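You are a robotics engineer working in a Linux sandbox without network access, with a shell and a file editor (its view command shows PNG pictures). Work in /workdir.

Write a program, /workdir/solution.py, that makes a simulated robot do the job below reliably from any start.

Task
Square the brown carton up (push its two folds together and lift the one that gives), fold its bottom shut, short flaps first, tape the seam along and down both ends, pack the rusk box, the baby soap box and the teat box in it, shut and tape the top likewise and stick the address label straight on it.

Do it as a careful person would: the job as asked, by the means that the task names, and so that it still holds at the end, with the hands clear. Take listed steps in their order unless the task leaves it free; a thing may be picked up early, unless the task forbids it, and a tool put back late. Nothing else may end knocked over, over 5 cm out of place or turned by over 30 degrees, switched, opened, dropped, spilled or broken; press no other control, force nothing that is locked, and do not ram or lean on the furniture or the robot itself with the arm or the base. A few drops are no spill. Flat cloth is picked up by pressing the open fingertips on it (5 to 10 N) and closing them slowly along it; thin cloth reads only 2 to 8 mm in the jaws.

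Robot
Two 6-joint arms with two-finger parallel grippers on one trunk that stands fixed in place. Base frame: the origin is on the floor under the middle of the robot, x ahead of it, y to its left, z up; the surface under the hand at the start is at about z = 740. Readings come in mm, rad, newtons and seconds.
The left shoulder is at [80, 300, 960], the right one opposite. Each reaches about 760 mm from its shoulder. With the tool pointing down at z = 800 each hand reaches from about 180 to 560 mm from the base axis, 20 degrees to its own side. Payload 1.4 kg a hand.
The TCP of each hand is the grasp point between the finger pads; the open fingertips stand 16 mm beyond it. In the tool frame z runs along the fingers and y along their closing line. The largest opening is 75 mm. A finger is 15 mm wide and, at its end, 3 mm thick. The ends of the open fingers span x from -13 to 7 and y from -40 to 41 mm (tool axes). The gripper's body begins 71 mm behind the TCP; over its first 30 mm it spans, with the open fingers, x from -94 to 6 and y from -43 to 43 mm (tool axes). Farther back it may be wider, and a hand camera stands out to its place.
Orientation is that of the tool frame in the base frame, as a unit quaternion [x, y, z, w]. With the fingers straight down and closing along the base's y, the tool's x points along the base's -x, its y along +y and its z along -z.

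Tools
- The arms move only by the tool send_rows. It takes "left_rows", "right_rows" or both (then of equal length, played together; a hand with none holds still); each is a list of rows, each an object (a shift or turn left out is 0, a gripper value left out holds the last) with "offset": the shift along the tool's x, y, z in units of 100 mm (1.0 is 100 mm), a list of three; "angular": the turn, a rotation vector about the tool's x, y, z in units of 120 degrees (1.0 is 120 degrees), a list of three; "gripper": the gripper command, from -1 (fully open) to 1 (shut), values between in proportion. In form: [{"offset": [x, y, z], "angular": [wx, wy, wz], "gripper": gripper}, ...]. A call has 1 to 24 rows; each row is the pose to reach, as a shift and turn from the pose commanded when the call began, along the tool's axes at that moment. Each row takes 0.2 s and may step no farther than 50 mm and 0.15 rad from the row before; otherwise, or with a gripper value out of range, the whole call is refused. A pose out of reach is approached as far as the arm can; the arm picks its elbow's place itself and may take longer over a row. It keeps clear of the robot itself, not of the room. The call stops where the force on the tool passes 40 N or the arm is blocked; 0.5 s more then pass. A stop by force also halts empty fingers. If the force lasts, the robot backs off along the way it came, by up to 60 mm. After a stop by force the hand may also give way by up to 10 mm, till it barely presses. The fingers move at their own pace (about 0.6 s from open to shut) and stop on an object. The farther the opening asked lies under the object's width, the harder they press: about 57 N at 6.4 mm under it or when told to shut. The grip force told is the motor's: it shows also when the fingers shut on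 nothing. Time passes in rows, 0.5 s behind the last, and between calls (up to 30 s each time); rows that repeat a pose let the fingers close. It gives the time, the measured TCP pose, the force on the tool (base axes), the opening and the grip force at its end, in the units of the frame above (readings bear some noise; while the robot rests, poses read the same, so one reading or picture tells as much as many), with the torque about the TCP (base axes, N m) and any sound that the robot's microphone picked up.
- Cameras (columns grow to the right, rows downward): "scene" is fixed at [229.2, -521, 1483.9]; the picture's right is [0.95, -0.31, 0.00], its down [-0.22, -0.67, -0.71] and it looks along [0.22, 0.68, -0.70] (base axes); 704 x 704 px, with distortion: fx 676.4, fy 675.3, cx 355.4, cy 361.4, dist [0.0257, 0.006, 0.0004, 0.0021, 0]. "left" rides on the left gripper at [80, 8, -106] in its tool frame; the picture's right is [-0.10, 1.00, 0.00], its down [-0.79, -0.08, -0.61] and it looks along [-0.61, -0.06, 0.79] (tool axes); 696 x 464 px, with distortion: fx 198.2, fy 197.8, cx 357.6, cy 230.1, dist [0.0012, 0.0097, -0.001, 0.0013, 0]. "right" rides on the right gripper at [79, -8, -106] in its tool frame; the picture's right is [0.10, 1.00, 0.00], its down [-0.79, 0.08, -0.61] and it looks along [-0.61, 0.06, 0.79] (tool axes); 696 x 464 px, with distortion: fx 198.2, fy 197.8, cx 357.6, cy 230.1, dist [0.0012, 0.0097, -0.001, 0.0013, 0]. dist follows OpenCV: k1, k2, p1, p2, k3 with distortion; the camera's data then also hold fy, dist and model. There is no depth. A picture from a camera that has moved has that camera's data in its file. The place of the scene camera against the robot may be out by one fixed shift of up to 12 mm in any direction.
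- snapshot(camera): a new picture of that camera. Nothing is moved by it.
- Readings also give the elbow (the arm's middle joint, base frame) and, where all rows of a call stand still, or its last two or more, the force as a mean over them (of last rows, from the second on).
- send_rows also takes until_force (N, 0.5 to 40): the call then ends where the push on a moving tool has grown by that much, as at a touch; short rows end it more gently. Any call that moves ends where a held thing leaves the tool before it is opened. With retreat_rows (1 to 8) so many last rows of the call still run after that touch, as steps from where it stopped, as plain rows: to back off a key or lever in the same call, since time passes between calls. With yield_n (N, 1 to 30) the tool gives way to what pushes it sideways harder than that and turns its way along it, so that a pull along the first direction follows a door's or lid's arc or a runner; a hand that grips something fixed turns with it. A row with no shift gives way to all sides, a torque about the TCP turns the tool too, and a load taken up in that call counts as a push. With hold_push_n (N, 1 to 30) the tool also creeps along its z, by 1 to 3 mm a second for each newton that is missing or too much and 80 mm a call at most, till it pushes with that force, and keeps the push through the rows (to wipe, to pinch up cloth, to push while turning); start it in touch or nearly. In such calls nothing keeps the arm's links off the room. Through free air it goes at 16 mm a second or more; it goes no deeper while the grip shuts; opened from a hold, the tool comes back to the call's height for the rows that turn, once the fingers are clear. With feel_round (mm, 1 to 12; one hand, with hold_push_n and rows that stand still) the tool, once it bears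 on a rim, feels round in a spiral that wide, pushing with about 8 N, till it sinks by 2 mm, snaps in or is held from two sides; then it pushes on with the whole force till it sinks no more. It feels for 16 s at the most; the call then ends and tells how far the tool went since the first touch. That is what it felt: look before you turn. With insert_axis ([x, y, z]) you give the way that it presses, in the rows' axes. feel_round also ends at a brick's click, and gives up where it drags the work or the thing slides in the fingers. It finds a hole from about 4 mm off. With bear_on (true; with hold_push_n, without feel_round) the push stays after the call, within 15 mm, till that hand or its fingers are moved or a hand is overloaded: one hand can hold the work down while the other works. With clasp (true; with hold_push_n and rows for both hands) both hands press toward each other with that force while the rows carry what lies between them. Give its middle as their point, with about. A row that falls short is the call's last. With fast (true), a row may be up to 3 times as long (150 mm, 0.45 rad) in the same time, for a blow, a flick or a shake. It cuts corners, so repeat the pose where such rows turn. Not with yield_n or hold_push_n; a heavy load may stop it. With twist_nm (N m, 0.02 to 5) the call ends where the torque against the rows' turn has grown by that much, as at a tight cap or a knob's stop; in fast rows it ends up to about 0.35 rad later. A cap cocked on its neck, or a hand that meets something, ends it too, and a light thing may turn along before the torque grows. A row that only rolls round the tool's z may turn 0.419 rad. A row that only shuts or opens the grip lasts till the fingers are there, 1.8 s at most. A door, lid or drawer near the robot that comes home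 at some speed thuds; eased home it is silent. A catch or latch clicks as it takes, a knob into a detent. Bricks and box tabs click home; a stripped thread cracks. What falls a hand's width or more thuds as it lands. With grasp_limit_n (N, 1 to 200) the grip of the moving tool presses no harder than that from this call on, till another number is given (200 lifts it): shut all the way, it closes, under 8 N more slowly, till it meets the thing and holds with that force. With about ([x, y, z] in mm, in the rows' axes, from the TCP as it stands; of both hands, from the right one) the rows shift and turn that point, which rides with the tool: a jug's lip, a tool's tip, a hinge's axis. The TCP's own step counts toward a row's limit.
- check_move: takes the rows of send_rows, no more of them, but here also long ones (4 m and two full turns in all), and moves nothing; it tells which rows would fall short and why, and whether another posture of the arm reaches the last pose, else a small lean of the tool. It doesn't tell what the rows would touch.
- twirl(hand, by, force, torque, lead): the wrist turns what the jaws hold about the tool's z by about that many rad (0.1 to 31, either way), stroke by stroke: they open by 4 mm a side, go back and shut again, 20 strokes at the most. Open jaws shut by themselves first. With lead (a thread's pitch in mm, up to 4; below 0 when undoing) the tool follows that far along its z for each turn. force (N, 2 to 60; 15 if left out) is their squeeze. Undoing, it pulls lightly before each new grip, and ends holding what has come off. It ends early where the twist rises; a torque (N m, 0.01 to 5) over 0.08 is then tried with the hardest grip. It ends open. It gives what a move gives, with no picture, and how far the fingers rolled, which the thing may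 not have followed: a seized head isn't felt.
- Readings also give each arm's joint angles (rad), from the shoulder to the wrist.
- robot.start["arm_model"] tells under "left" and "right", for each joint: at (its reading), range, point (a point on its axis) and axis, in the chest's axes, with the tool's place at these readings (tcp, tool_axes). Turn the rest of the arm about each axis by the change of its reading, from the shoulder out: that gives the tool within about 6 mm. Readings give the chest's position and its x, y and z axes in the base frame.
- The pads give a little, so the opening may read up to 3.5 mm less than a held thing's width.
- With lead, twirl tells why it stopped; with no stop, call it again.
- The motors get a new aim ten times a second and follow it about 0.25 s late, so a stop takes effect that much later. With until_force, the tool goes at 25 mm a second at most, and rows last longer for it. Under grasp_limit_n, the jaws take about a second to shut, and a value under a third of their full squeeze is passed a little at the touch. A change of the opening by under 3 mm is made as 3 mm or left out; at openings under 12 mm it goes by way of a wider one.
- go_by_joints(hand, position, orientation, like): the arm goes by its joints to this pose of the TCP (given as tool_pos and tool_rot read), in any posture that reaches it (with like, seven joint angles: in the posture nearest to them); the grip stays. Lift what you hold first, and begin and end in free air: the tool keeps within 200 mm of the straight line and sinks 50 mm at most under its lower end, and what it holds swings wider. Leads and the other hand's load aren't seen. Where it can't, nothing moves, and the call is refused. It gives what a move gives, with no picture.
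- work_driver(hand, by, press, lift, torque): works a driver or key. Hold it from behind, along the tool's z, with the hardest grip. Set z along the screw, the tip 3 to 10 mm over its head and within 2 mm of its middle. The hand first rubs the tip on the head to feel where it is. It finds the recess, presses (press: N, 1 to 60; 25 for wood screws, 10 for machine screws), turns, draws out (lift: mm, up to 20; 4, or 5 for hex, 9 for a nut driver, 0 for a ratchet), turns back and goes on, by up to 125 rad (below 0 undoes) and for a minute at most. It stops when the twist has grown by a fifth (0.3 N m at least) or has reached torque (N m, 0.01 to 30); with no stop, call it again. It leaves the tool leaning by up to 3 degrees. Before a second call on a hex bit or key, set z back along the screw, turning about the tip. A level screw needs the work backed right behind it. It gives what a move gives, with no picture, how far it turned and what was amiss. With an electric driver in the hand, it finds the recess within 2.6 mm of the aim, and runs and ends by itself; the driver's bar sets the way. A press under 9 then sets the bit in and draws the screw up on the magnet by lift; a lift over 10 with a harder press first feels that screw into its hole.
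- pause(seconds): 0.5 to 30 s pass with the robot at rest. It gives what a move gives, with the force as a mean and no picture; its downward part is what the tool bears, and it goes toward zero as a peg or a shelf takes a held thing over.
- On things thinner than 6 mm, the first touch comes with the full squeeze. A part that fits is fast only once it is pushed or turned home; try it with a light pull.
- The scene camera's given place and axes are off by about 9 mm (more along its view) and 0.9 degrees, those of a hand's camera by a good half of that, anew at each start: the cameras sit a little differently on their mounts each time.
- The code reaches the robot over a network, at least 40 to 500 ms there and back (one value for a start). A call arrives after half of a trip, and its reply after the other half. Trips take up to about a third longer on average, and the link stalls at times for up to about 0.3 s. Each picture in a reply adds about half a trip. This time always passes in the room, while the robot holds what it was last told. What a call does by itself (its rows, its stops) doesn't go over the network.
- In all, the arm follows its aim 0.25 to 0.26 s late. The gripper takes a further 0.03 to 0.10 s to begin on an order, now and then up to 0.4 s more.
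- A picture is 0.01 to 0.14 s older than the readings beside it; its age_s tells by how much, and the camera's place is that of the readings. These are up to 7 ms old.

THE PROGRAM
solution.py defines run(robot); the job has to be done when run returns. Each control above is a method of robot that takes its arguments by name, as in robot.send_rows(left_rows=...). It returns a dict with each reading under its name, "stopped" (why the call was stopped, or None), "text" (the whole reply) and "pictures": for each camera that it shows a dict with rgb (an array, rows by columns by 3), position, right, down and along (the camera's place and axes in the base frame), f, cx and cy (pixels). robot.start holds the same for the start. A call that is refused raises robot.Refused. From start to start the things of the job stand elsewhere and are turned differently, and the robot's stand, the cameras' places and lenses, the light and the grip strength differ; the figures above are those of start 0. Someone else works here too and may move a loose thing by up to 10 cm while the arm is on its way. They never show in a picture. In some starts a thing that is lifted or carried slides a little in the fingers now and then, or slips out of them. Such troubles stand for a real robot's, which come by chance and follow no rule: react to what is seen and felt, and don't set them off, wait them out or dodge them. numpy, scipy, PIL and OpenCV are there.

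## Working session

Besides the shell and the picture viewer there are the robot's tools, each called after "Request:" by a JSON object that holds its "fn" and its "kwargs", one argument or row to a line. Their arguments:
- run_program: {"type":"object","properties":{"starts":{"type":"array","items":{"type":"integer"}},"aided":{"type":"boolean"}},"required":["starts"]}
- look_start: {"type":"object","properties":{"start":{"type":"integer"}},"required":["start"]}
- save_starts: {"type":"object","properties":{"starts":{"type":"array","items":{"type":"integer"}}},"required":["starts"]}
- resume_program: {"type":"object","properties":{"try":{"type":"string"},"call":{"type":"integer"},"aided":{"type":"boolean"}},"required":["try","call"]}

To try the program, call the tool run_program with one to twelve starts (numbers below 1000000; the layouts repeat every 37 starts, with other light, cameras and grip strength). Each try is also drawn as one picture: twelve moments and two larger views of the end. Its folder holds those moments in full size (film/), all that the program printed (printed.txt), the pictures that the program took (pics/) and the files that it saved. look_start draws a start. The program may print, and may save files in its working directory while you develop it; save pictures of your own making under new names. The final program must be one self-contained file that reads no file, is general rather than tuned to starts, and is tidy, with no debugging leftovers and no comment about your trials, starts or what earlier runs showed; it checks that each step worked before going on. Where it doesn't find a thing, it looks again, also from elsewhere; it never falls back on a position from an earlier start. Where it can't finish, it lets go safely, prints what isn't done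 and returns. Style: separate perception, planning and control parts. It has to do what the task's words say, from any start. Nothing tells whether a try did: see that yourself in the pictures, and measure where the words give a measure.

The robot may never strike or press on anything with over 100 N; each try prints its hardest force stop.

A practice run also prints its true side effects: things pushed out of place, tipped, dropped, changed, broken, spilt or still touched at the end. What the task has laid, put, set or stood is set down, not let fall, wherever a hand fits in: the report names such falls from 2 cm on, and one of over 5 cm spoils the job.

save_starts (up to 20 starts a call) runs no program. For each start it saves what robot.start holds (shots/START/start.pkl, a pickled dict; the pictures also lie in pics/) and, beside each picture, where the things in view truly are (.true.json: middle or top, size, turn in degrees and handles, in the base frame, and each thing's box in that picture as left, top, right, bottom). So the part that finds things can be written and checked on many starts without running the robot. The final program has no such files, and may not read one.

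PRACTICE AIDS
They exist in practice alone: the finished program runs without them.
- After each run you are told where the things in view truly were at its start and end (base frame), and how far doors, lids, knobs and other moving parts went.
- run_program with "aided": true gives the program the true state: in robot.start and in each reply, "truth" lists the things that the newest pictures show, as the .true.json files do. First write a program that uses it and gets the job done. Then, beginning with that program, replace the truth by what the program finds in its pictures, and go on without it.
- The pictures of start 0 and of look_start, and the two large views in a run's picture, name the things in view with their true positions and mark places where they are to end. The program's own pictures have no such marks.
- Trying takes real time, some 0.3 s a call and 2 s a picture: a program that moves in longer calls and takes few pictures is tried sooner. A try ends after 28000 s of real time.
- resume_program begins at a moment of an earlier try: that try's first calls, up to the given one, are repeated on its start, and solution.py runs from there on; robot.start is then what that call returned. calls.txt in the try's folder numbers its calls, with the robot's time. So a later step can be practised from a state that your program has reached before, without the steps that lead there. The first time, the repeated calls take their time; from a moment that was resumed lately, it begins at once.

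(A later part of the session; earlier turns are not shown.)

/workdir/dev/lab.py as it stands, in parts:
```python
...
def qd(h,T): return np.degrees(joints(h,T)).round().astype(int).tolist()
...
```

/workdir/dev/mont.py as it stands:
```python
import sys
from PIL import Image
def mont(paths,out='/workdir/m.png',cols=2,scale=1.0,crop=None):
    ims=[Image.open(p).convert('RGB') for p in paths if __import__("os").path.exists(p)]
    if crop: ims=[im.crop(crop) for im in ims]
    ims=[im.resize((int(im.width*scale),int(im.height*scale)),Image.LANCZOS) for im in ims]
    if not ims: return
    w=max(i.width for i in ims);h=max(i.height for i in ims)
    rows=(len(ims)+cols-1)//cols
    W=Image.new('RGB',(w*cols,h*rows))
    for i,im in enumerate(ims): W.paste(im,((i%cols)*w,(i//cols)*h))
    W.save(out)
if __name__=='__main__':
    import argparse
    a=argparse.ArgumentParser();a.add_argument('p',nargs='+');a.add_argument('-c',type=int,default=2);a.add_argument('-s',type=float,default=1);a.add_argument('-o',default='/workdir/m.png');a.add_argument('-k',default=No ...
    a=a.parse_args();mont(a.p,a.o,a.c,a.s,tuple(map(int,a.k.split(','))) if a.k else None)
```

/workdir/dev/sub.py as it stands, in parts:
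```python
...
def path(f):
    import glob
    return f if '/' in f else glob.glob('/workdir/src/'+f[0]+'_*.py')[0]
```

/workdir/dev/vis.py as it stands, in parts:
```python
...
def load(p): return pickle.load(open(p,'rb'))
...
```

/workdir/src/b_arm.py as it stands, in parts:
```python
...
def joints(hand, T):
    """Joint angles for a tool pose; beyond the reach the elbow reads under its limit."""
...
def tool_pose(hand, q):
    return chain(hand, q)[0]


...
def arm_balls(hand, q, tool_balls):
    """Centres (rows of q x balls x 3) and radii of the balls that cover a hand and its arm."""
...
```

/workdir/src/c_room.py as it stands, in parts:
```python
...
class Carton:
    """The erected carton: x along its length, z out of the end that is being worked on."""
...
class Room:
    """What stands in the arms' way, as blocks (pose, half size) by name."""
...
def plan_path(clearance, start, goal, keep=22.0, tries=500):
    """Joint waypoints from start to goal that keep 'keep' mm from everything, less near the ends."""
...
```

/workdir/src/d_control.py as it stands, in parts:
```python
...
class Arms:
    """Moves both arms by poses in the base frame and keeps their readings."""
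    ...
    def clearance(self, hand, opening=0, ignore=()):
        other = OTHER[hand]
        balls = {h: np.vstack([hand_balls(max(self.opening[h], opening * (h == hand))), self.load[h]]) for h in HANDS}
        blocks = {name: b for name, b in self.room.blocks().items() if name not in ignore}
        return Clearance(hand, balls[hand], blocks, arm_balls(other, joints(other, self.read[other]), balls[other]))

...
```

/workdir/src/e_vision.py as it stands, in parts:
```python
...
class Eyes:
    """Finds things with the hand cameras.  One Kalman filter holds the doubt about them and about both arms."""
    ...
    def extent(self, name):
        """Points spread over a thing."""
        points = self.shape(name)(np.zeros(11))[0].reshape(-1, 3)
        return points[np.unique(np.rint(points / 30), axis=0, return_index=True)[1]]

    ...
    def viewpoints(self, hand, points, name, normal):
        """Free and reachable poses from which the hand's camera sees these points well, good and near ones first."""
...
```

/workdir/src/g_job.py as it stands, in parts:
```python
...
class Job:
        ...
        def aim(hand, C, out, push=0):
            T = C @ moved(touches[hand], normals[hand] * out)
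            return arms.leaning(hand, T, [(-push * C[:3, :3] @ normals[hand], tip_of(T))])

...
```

```bash
cd /workdir && sed -n 60,71p runs/086_start11/log.txt | cut -c1-220; echo; grep -h 's-1[0-9][0-9]\|s-80\|s-40' runs/086_start25/log.txt runs/085_start{4,6}/log.txt | cut -c1-100 | head -48; sed -n 39,58p dev/harness.py | cut -c1-260; ls runs/086_start11 runs/086_start11/film; grep -n '' runs/086_start11/who.txt | sed -n 355,375p | cut -c1-200
```

```text
[320] left it Re[11,9,12]F[1,-1,-9] bb=90 fb=38 lb=90 lw=88 rb=90 d[5,-1,0] -1.0deg t90
== fold_end: call 151 t 324
@154 hold_seam l cart [35,28,35,7,5,4] [0,1,0]~1 [2,90,90,39,52]
[336] landing 40.0 bb=52 fb=39 lb=88 lw=88 rb=89 d[1,0,0] 0.2deg t90
[338] landing 50 Le[8,-11,9]F[0,1,-4] bb=60 fb=50 lb=89 lw=88 rb=89 d[1,2,0] 0.2deg t90
[339] landing 62 Le[10,-12,12]F[0,1,-7] bb=71 fb=63 lb=89 lw=88 rb=89 d[0,3,0] 0.2deg t90
[340] landing 75 Le[12,-13,13]F[0,0,-8] bb=82 fb=79 lb=89 lw=88 rb=90 d[0,4,0] -0.8deg t90
[341] landing 90 Le[13,-14,18]F[2,-1,-14] bb=90 fb=90 lb=90 lw=88 rb=90 d[0,4,0] -0.8deg t90
[341] held Le[13,-14,18]F[2,-1,-14] bb=90 fb=90 lb=90 lw=88 rb=90 d[0,4,0] -0.8deg t90
@163 grasp_gun r gun [47,47] [0,2,0]-0 
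@166 glance grasp_gun r gun [37] [0,0] [0,2,0]-0
[361] s-180 e-3,1 p0.3 roller[126,-1,10] n20 [-1,3,-12] d[0,4,0]

[374] s-180 e-3,-4 p0.3 roller[122,-3,10] n21 [0,0,-1] d[-2,7,0] rip
[376] s-160 e-5,-1 p0.9 roller[122,-3,28] n20 [0,0,-2] d[-2,7,0] rip
[378] s-140 e-3,-0 p1.2 roller[122,-1,50] n20 [-1,0,-2] d[-2,7,0] rip
[379] s-128 e6,-9 p0.5 roller[110,-1,67] n22 [-1,1,-2] d[-2,7,0]
[380] s-118 e10,-8 p-0.7 roller[102,-7,67] n19 [-3,1,-2] d[-2,7,0]
[382] s-105 e-3,-6 p-0.3 roller[104,-2,66] n11 [-2,1,-2] d[-2,7,0] rip
[384] s-80 e-6,-3 p0.4 roller[83,1,65] n8 [-2,1,0] d[-2,7,0] rip
[386] s-40 e-3,-1 p0.8 roller[40,2,65] n10 [-2,1,0] d[-2,7,0] rip
[803] s-180 e-3,-3 p0.4 roller[123,-3,9] n20 [0,-1,-1] d[-1,4,0] rip
[804] s-160 e-5,-1 p1.0 roller[123,-3,28] n20 [0,0,-1] d[-1,4,0] rip
[806] s-140 e-3,0 p1.4 roller[123,-1,49] n20 [-1,-1,-1] d[-1,4,0] rip
[807] s-128 e7,-12 p0.5 roller[109,-3,67] n22 [-2,0,-2] d[-1,4,0] rip
[808] s-118 e10,-9 p-0.7 roller[103,-7,67] n19 [-3,0,-2] d[-1,4,0]
[810] s-105 e-5,-6 p-0.1 roller[108,-2,66] n11 [-2,0,-1] d[-1,4,0]
[812] s-80 e-5,-3 p0.5 roller[83,0,65] n8 [-2,0,0] d[-1,4,0] rip
[815] s-40 e-3,-1 p0.8 roller[41,1,65] n10 [-2,0,0] d[-1,4,0] rip
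[407] s-180 e-3,-4 p0.3 roller[121,-3,10] n21 [1,-1,1] d[-1,4,0] rip
[408] s-160 e-5,-1 p0.9 roller[122,-2,28] n20 [2,0,0] d[-1,4,0] rip
[410] s-140 e-3,-0 p1.2 roller[122,-1,50] n20 [1,-1,-1] d[-1,4,0] rip
[411] s-128 e6,-15 p0.6 roller[105,-5,65] n23 [-1,0,0] d[-1,4,0] rip
[412] s-118 e8,-10 p-0.5 roller[103,-7,65] n19 [-1,0,-1] d[-1,4,0]
[413] s-105 e-3,-8 p-0.1 roller[105,-5,64] n11 [-2,0,1] d[-1,4,0]
[415] s-80 e-5,-4 p0.5 roller[81,-2,62] n8 [-1,0,2] d[-1,4,0] rip
[417] s-40 e-3,-1 p0.8 roller[39,0,62] n10 [-1,0,2] d[-1,4,0] rip
[755] s-180 e-5,-0 p0.6 roller[125,-3,8] n20 [1,-1,0] d[2,3,0] rip
[757] s-160 e-5,0 p1.2 roller[126,-2,27] n20 [1,0,-1] d[2,3,0] rip
[758] s-140 e-4,1 p1.7 roller[127,-2,48] n20 [0,0,-1] d[2,3,0] rip
[759] s-128 e8,-17 p0.7 roller[107,-5,66] n23 [-1,1,-2] d[2,3,0]
[760] s-118 e11,-10 p-0.7 roller[105,-7,66] n19 [-3,0,-1] d[2,3,0]
[762] s-105 e-4,-7 p-0.2 roller[109,-4,66] n11 [-2,0,-1] d[2,3,0]
[764] s-80 e-6,-3 p0.5 roller[87,-2,64] n8 [-1,0,1] d[2,3,0] rip
[766] s-40 e-4,-1 p0.9 roller[45,0,64] n9 [-1,1,1] d[2,3,0] rip
[495] s-180 e-3,-3 p0.4 roller[122,-3,9] n21 [2,0,-2] d[-2,5,0] rip
[496] s-160 e-6,-1 p1.1 roller[123,-2,27] n20 [1,0,-2] d[-2,5,0] rip
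[498] s-140 e-2,-0 p1.3 roller[123,0,51] n20 [1,0,-3] d[-2,5,0] rip
[500] s-128 e8,-16 p0.4 roller[104,-5,66] n23 [-1,0,-2] d[-2,5,0]
[501] s-118 e8,-9 p-0.6 roller[105,-5,66] n18 [-2,0,-2] d[-2,5,0]
[503] s-105 e-2,-7 p-0.3 roller[104,-4,65] n12 [0,1,-1] d[-2,5,0] rip
[505] s-80 e-6,-3 p0.4 roller[83,0,64] n8 [0,1,0] d[-2,5,0] rip
[507] s-40 e-3,-1 p0.8 roller[40,1,64] n10 [0,0,0] d[-2,5,0] rip
[908] s-180 e-3,-3 p0.4 roller[123,-4,10] n20 [2,0,0] d[-1,4,0] rip
[910] s-160 e-3,-1 p0.8 roller[123,-2,29] n20 [2,0,0] d[-1,4,0] rip
[911] s-140 e-1,-1 p0.9 roller[122,-1,51] n20 [1,0,0] d[-1,4,0] rip
[913] s-128 e7,-16 p0.1 roller[104,-5,66] n23 [0,1,-1] d[-1,4,0]
[914] s-118 e7,-9 p-0.7 roller[105,-7,65] n18 [-1,1,-1] d[-1,4,0]
[916] s-105 e-5,-8 p-0.1 roller[107,-3,64] n11 [0,1,-1] d[-1,4,0]
[918] s-80 e-4,-4 p0.4 roller[81,-2,62] n8 [-1,1,1] d[-1,4,0] rip
[921] s-40 e-5,-2 p1.0 roller[42,0,62] n9 [0,1,2] d[-1,4,0] rip
def note(job, tag='', snap=None, cam='scene'):
    a = job.arms; s = a.robot
    if snap: shot(job, cam, snap)
    T = s.now; ab = lambda k: ''.join(w[0] for w in k.split()[:2]); out = []
    if DRY: T = {}
    for h in HANDS:
        F = a.push(h); e = tip_of(a.read[h]) - tip_of(a.aim[h])
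        if np.linalg.norm(e) > 3: out.append(f'{h[0].upper()}e{ints(e)}F{ints(F)}')
    out += [f'w{a.opening[h]:.1f}' for h in HANDS if 'pinch' in str(tag)]
    out += [f"{ab(k)}={T[k]['now']:.0f}" for k in sorted(T) if ('flap' in k and abs(T[k]['now']) > 3) or k == 'left wall']
    c = T.get('brown carton')
    if c and job.room.carton and c['tilt'] > 60:
        C = job.room.carton.pose; D = true_carton(T, C)
        out.append(f"d{ints(app(inv(C), D[:3, 3]))} {wrap(facing(D) - facing(C)):.1f}deg t{c['tilt']}")
    elif c: out.append(f"{ints(c['centre'])} y{c['yaw']:.0f} t{c['tilt']}")
    log(f'[{s.t:.0f}] {tag}', *out, *a.heard[getattr(a, 'told', 0):]); a.told = len(a.heard)
def gun_note(job, w):
    a = job.arms; C = job.room.carton.pose; G = a.read[RIGHT] @ inv(GUN_WORK_GRIP); t = a.robot.now.get('blue tape gun')
    c = a.robot.now.get('brown carton'); log(f'[{a.robot.t:.0f}] {w} roller{ints(app(inv(C) @ G, ROLLER))} n{np.degrees(np.arctan2(-G[:3, 0] @ C[:3, 0], -G[2, 0])):.0f}', ints(C[:3, :3].T @ (t['centre'] - G[:3, 3])) if t else '', 'd' + ints(app(inv(C), true_ca
TN = {'stuck label': 'address label', 'label': 'address label', 'gun': 'blue tape gun', 'carton': 'brown carton'}
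runs/086_start11:
calls.txt
carried.pkl
carried.png
far_long.pkl
far_long.png
far_short.pkl
far_short.png
film
film.png
held.pkl
held.png
log.txt
near_long.pkl
near_long.png
near_short.pkl
near_short.png
pics
printed.txt
solution.py
st
state_131.pkl
state_151.pkl
state_41.pkl
state_69.pkl
state_80.pkl
state_89.pkl
v
who.txt

runs/086_start11/film:
00_0s.png
01_46s.png
02_69s.png
03_94s.png
04_119s.png
05_142s.png
06_185s.png
07_224s.png
08_261s.png
09_298s.png
10_338s.png
11_402s.png
```

```bash
cd /workdir && sed -n 8,25p dev/harness.py | cut -c1-250; sed -n 85,135p dev/harness.py | cut -c1-250; sed -n 161,164p dev/harness.py; sed -n 165,172p runs/086_start11/who.txt | cut -c1-200; grep -h 's-180' runs/08[2-5]*/log.txt | cut -c1-70 | awk '{print $(NF-2),$(NF-1),$NF}' | tr '\n' ';'; grep -l 'held thing' runs/*/log.txt runs/*/printed.txt
```

```text
class Spy:
    def __init__(s, robot, n): s.r = robot; s.n = n; s.start = s.last = robot.start; s.Refused = robot.Refused; s.truth = {}; s.keep(robot.start)
    def keep(s, r):
        s.last = r; s.t = r.get('t', s.__dict__.get('t', 0))
        s.now = {t['name'].replace('brown carton ', ''): t for t in r.get('truth') or []}
        for k, t in s.now.items(): s.truth[k] = dict(t, t=s.t)
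        return r
    def __getattr__(s, name):
        def call(**k):
            job = s.__dict__.get('job')
            if job and not DRY: os.makedirs('st', exist_ok=True); pickle.dump(state_of(job), open(f'st/{s.n}.pkl', 'wb'))
            s.n += 1; r = s.keep(getattr(s.r, name)(**k)); f = sys._getframe(); who = []
            while f:
                if isinstance(f.f_locals.get('self'), Job) or f.f_code.co_name == 'trial': who.append(f'{f.f_code.co_name}:{f.f_lineno}')
                f = f.f_back
            builtins.print(s.n, f'{s.t:.0f}', name, *who[:2], r.get('stopped') or '', *[l for l in r.get('text', '').split('\n') if l.startswith('heard')], file=CALLS, flush=True)
            return r
        return call
def noted_view(eyes, hand, target):
    v = _view(eyes, hand, target); r = eyes.arms.robot; v.n, v.truth = r.n, r.now
    if not DRY: os.makedirs('v', exist_ok=True); cv2.imwrite(f'v/{r.n}.png', v.rgb[:, :, ::-1])
    return v
Eyes.view = noted_view
Eyes.sight = noted_sight
def state_of(job):
    d = {k: v for k, v in job.__dict__.items() if k not in ('room', 'arms', 'eyes')}
    return dict(job=d, things=job.room.things, carton=job.room.carton and job.room.carton.__dict__, aim=job.arms.aim, bias=job.arms.bias, load=job.arms.load, command=job.arms.command, errors={h: c.errors for h, c in job.arms.calibration.items()}, dou
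def mark(job, name):
    n = job.arms.robot.n; log(f'== {name}: call {n} t {job.arms.robot.t:.0f}')
    pickle.dump(state_of(job), open(f'state_{n}.pkl', 'wb'))
def restore(job, st):
    job.__dict__.update(st['job']); job.room.things = st['things']; a = job.arms
    if st['carton']: job.room.carton = Carton(None, 0); job.room.carton.__dict__.update(st['carton'])
    a.bias, a.load, a.command = st['bias'], st['load'], dict(st.get('command', st['aim']))
    for h in HANDS: a.recalibrate(h, Calibration(h, st['errors'][h]) if 'errors' in st else a.calibration[h])
    if 'doubt' in st: job.eyes.doubt = st['doubt']
def begin(robot, run=None, call=0):
    job = Job(Spy(robot, call))
    f = f'/workdir/runs/{run}/state_{call}.pkl'; job.arms.robot.job = job
    if not os.path.exists(f): f = f'/workdir/runs/{run}/st/{call}.pkl'
    if run and os.path.exists(f):
        restore(job, pickle.load(open(f, 'rb')))
    if DRY:
        if run: job.arms.robot.r.T = dict(job.arms.command); job.arms.read = dict(job.arms.aim)
        play = job.arms.play
        def checked(paths, jaws=None, **k):
            a = job.arms; n = max(map(len, paths.values())); w = {}; m = 9; keep = dict(a.read)
            for i in range(n):
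                a.read.update({h: p[min(i, len(p) - 1)] for h, p in paths.items()})
                for h in paths:
                    op = dict(a.opening)
                    if (jaws or {}).get(h) is not None and i > 2: a.opening[h] = jaws[h]
                    c = a.clearance(h); a.opening = op; m = min(m, leeway(h, a.read[h]))
                    for nm, v in zip(c.names, c(joints(h, a.read[h]))[0]): w[h[0] + ':' + nm] = min(w.get(h[0] + ':' + nm, 99), v)
            a.read = keep; w = {k: round(float(v)) for k, v in w.items() if v < 8}
            if w or m < .06:
                f = sys._getframe()
                while not isinstance(f.f_locals.get('self'), Job) and f.f_code.co_name != 'trial': f = f.f_back
                log(f'  ! {f.f_code.co_name}:{f.f_lineno} m{m:.2f} {w}')
            return play(paths, jaws, **k)
        job.arms.play = checked
    return job
def things6(job):
    for k, c, size, yaw in (('rusk box', (286, 178, 760), (125, 55, 40), -86), ('baby soap box', (391, 177, 756), (85, 55, 32), -88), ('teat box', (388, 361, 760), (90, 48, 40), 9), ('feeder', (546, 190, 777), (118, 120, 75), 0), ('label', (520, 190,
        job.room.things[k] = block(pose(c, rot(Z, yaw)), size)
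    job.room.things['instructions'] = block(pose((712, -66, 872), rot(Y, 28)), (6, 420, 300))
def run(robot):
    try: trial(robot)
    except Exception as e: log("FAIL", repr(e), *[f"{f.name}:{f.lineno}" for f in traceback.extract_tb(e.__traceback__)[3:]])
def stages(job, first='survey', last='tidy_up'):
    for name in STAGES[STAGES.index(first):STAGES.index(last) + 1]:
        getattr(job.eyes if name == 'survey' else job, name.rstrip('2'))(); mark(job, name)

165 348 send_rows reach_for:1309 grasp_gun:1504 
166 348 snapshot reach_for:1310 grasp_gun:1504 
167 350 send_rows shut_on:1317 grasp_gun:1505 
168 353 send_rows take_gun:1523 tape_end:1686 
169 358 send_rows tape_seam:1574 tape_end:1687 
170 359 send_rows tape_seam:1575 tape_end:1687 
171 361 send_rows roll_tape:1551 tape_seam:1576 
172 362 send_rows roll_tape:1551 tape_seam:1576  heard: rip
[2,-1,-3] d[0,5,0] rip;[2,-1,-3] d[2,4,0] rip;[2,-1,-3] d[4,5,0] rip;[3,-1,0] d[-3,7,0] rip;[1,0,-1] d[3,5,0] rip;[2,-2,-3] d[-1,4,0] rip;[1,-3,-4] d[0,4,0] rip;[2,-1,-2] d[3,5,0] rip;[1,0,2] d[-1,6,0] rip;[2,0,2] d[3,2,0] rip;[1,-1,1] d[-1,4,0] rip;[1,-1,0] d[2,3,0] rip;[2,0,-2] d[-2,5,0] rip;[2,0,0] d[-1,4,0] rip;runs/086_start10/log.txt
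```

```bash
cd /workdir && grep -h FAIL runs/086_start3/log.txt runs/086_start20/log.txt | cut -c1-420; tail -3 runs/086_start3/who.txt; tail -2 runs/086_start3/calls.txt | cut -c1-300; tail -2 runs/086_start20/who.txt; cat dev/lib.py dev/lab.py | cut -c1-220; cat dev/sub.py; grep -l 'other arm' runs/*/log.txt | tr '\n' ' '
```

```text
FAIL Trouble('left hand out of reach, approached as far as the arm can: row 21 (row 21: the arm would meet the other arm; short by 25.0 mm and 0.105 rad') fold_end:1679 carry:1409 find:984 views:979 travel:579 play:526
FAIL Trouble("out of the left arm's reach") survey:1044 views:979 travel:579 play:512 command:260
313 623 send_rows shut_on:1317 carry:1404 
314 627 send_rows carry:1406 fold_end:1679 
315 632 send_rows carry:1409 fold_end:1679 
314 626.7 s send_rows
315 631.9 s send_rows
37 98 send_rows trial:1909 
38 98 snapshot trial:1909 
import glob
for _f in sorted(glob.glob('/workdir/src/[a-h]_*.py')): exec(compile(open(_f).read(),_f,'exec'))
np.set_printoptions(precision=1,suppress=True,linewidth=200)
def clear(hand,T,blocks,other=None,opening=0,oo=0,load=None,ignore=()):
    o=OTHER[hand];To=other if other is not None else pose((250,420*SIDE[o],1000),down(0))
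    b=hand_balls(opening);b=b if load is None else np.vstack([b,load])
    c=Clearance(hand,b,{k:v for k,v in blocks.items() if k not in ignore},arm_balls(o,joints(o,To),hand_balls(oo)))
    d=c(joints(hand,T))[0];i=d.argmin();return round(float(d[i])),c.names[i]
from lib import *
exec(open('/workdir/dev/harness.py').read().split('def things6')[1].split('def run')[0].join(['def things6','']))
def scene(on,spot=None,psi=None,**flaps):
    class J: pass
    C=carton_pose(spot or WORK_SPOTS[bool(on)][0],psi or WORK_SPOTS[bool(on)][1],on);j=J();j.room=room=Room();things6(j);room.carton=Carton(C,on)
    room.carton.flaps.update({k.replace('_',' '):v for k,v in flaps.items()});return C,room
def qd(h,T): return np.degrees(joints(h,T)).round().astype(int).tolist()
PARK=pose((380,-430,920),down(0))
def layout(x0,y0):
    class J: pass
    j=J();j.room=room=Room();things6(j)
    for k in room.things:
        if k not in ('table','stand','mast'): room.things[k]=(moved(room.things[k][0],(x0-386,y0+45,0)),room.things[k][1])
    return room
def marg(hand,poses,blocks,opening=0,load=None,other=None):
    b=hand_balls(opening);o=OTHER[hand];b=b if load is None else np.vstack([b,load])
    c=Clearance(hand,b,blocks,arm_balls(o,joints(o,pose((150,700*SIDE[o],1000),down(0)) if other is None else other),hand_balls(0)))
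    q=np.array([joints(hand,T) for T in poses]);d=c(q).min(0)
    J=np.minimum(q-JOINT_LOW,JOINT_HIGH-q);l=120*J.min()
    return (round(float(d.min())),c.names[d.argmin()]) if d.min()<l else (round(float(l)),f'J{J.min(0).argmin()+1}@{J.min(1).argmin()}')
import re
def sub(f,a,b):
    f=path(f)
    s=open(f).read();assert a in s,a;open(f,'w').write(s.replace(a,b))
def redef(f,name,text):
    """replace a def (top level or method) by text"""
    f=path(f)
    s=open(f).read();m=re.search(r'^( *)def '+name+r'\(.*?(?=^\1(?:def |class |[A-Z#@])|^\S|\Z)',s,re.S|re.M) if False else None
    L=s.split('\n');i=next(k for k,l in enumerate(L) if re.match(r' *def '+name+r'\(',l));ind=len(L[i])-len(L[i].lstrip())
    j=next((k for k in range(i+1,len(L)) if L[k].strip() and len(L[k])-len(L[k].lstrip())<=ind),len(L))
    while not L[j-1].strip(): j-=1
    open(f,'w').write('\n'.join(L[:i]+text.strip('\n').split('\n')+L[j:]))
def add(f,text):
    f=path(f);s=open(f).read().rstrip('\n');open(f,'w').write(s+'\n'+text.rstrip('\n')+'\n')
def path(f):
    import glob
    return f if '/' in f else glob.glob('/workdir/src/'+f[0]+'_*.py')[0]
runs/053_start6/log.txt runs/086_start3/log.txt 
```

```bash
cd /workdir/dev && grep -h 'other arm' ../runs/053_start6/log.txt | cut -c1-300; cat > /tmp/a.py <<'E'
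import sys,pickle; sys.path.insert(0,'/workdir/dev')
from lab import *
st=pickle.load(open('/workdir/runs/086_start3/st/314.pkl','rb'))
class R: start={}; Refused=Exception
job=Job.__new__(Job); job.room=Room(); job.room.things=st['things']; job.room.carton=Carton(None,0); vars(job.room.carton).update(st['carton'])
a=job.arms=Arms(R,job.room); a.read=dict(st['aim']); a.aim=dict(st['aim']); a.opening={LEFT:0,RIGHT:2.5}; e=job.eyes=Eyes(a)
T=e.viewpoints(LEFT,e.extent('carton'),'carton',Z)[0]
c=a.clearance(LEFT); way=plan_path(c,joints(LEFT,a.aim[LEFT]),joints(LEFT,T))
print([np.degrees(w).round() for w in way],qd(RIGHT,a.read[RIGHT]))
for p,q in zip(way,way[1:]):
  for x in np.linspace(p,q,8):
    ce,r=arm_balls(LEFT,x,c.tool_balls); D=cdist(ce[0],c.other_arm[0][0])-r[:,None]-c.other_arm[1]; i,j=np.unravel_index(D.argmin(),D.shape); n=len(c.tool_balls)
    print(tool_pose(LEFT,x)[:3,3],round(D.min()), c.tool_balls[i] if i<n else i-n, c.tool_balls[j] if j<n else j-n)
E
python3 /tmp/a.py; cd /workdir; python3 dev/mont.py runs/086_start3/film/11* runs/086_start10/film/11* -c 2 -s 0.8
```

```text
<run_path>.Trouble: stopped in row 15 (left hand): the arm was blocked (arm near the other arm); the commanded pose is now the measured one
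[array([-5., 10., 99., 72., 90., -5.]), array([ 70.,  28.,  63.,  76., 122., -94.])] [14, 38, 72, 46, 75, -31]
[330.  329.9 960. ] 385 [-94. -50. -71.   0.] [-94.  50. -71.   0.]
[355.1 299.2 968.8] 322 [-94. -50. -71.   0.] [-94.  50. -71.   0.]
[378.3 258.3 979.9] 272 [-94. -50. -71.   0.] [-94.  50. -71.   0.]
[395.6 206.3 993.3] 226 0 [ -94.   50. -101.    0.]
[ 402.5  144.4 1008.5] 169 [-94.  50. -71.   0.] [ -94.   50. -101.    0.]
[ 395.    75.1 1025.2] 122 0 10
[ 370.1    2.7 1042.7] 80 0 8
[ 326.1  -67.7 1060.5] 47 0 5
```

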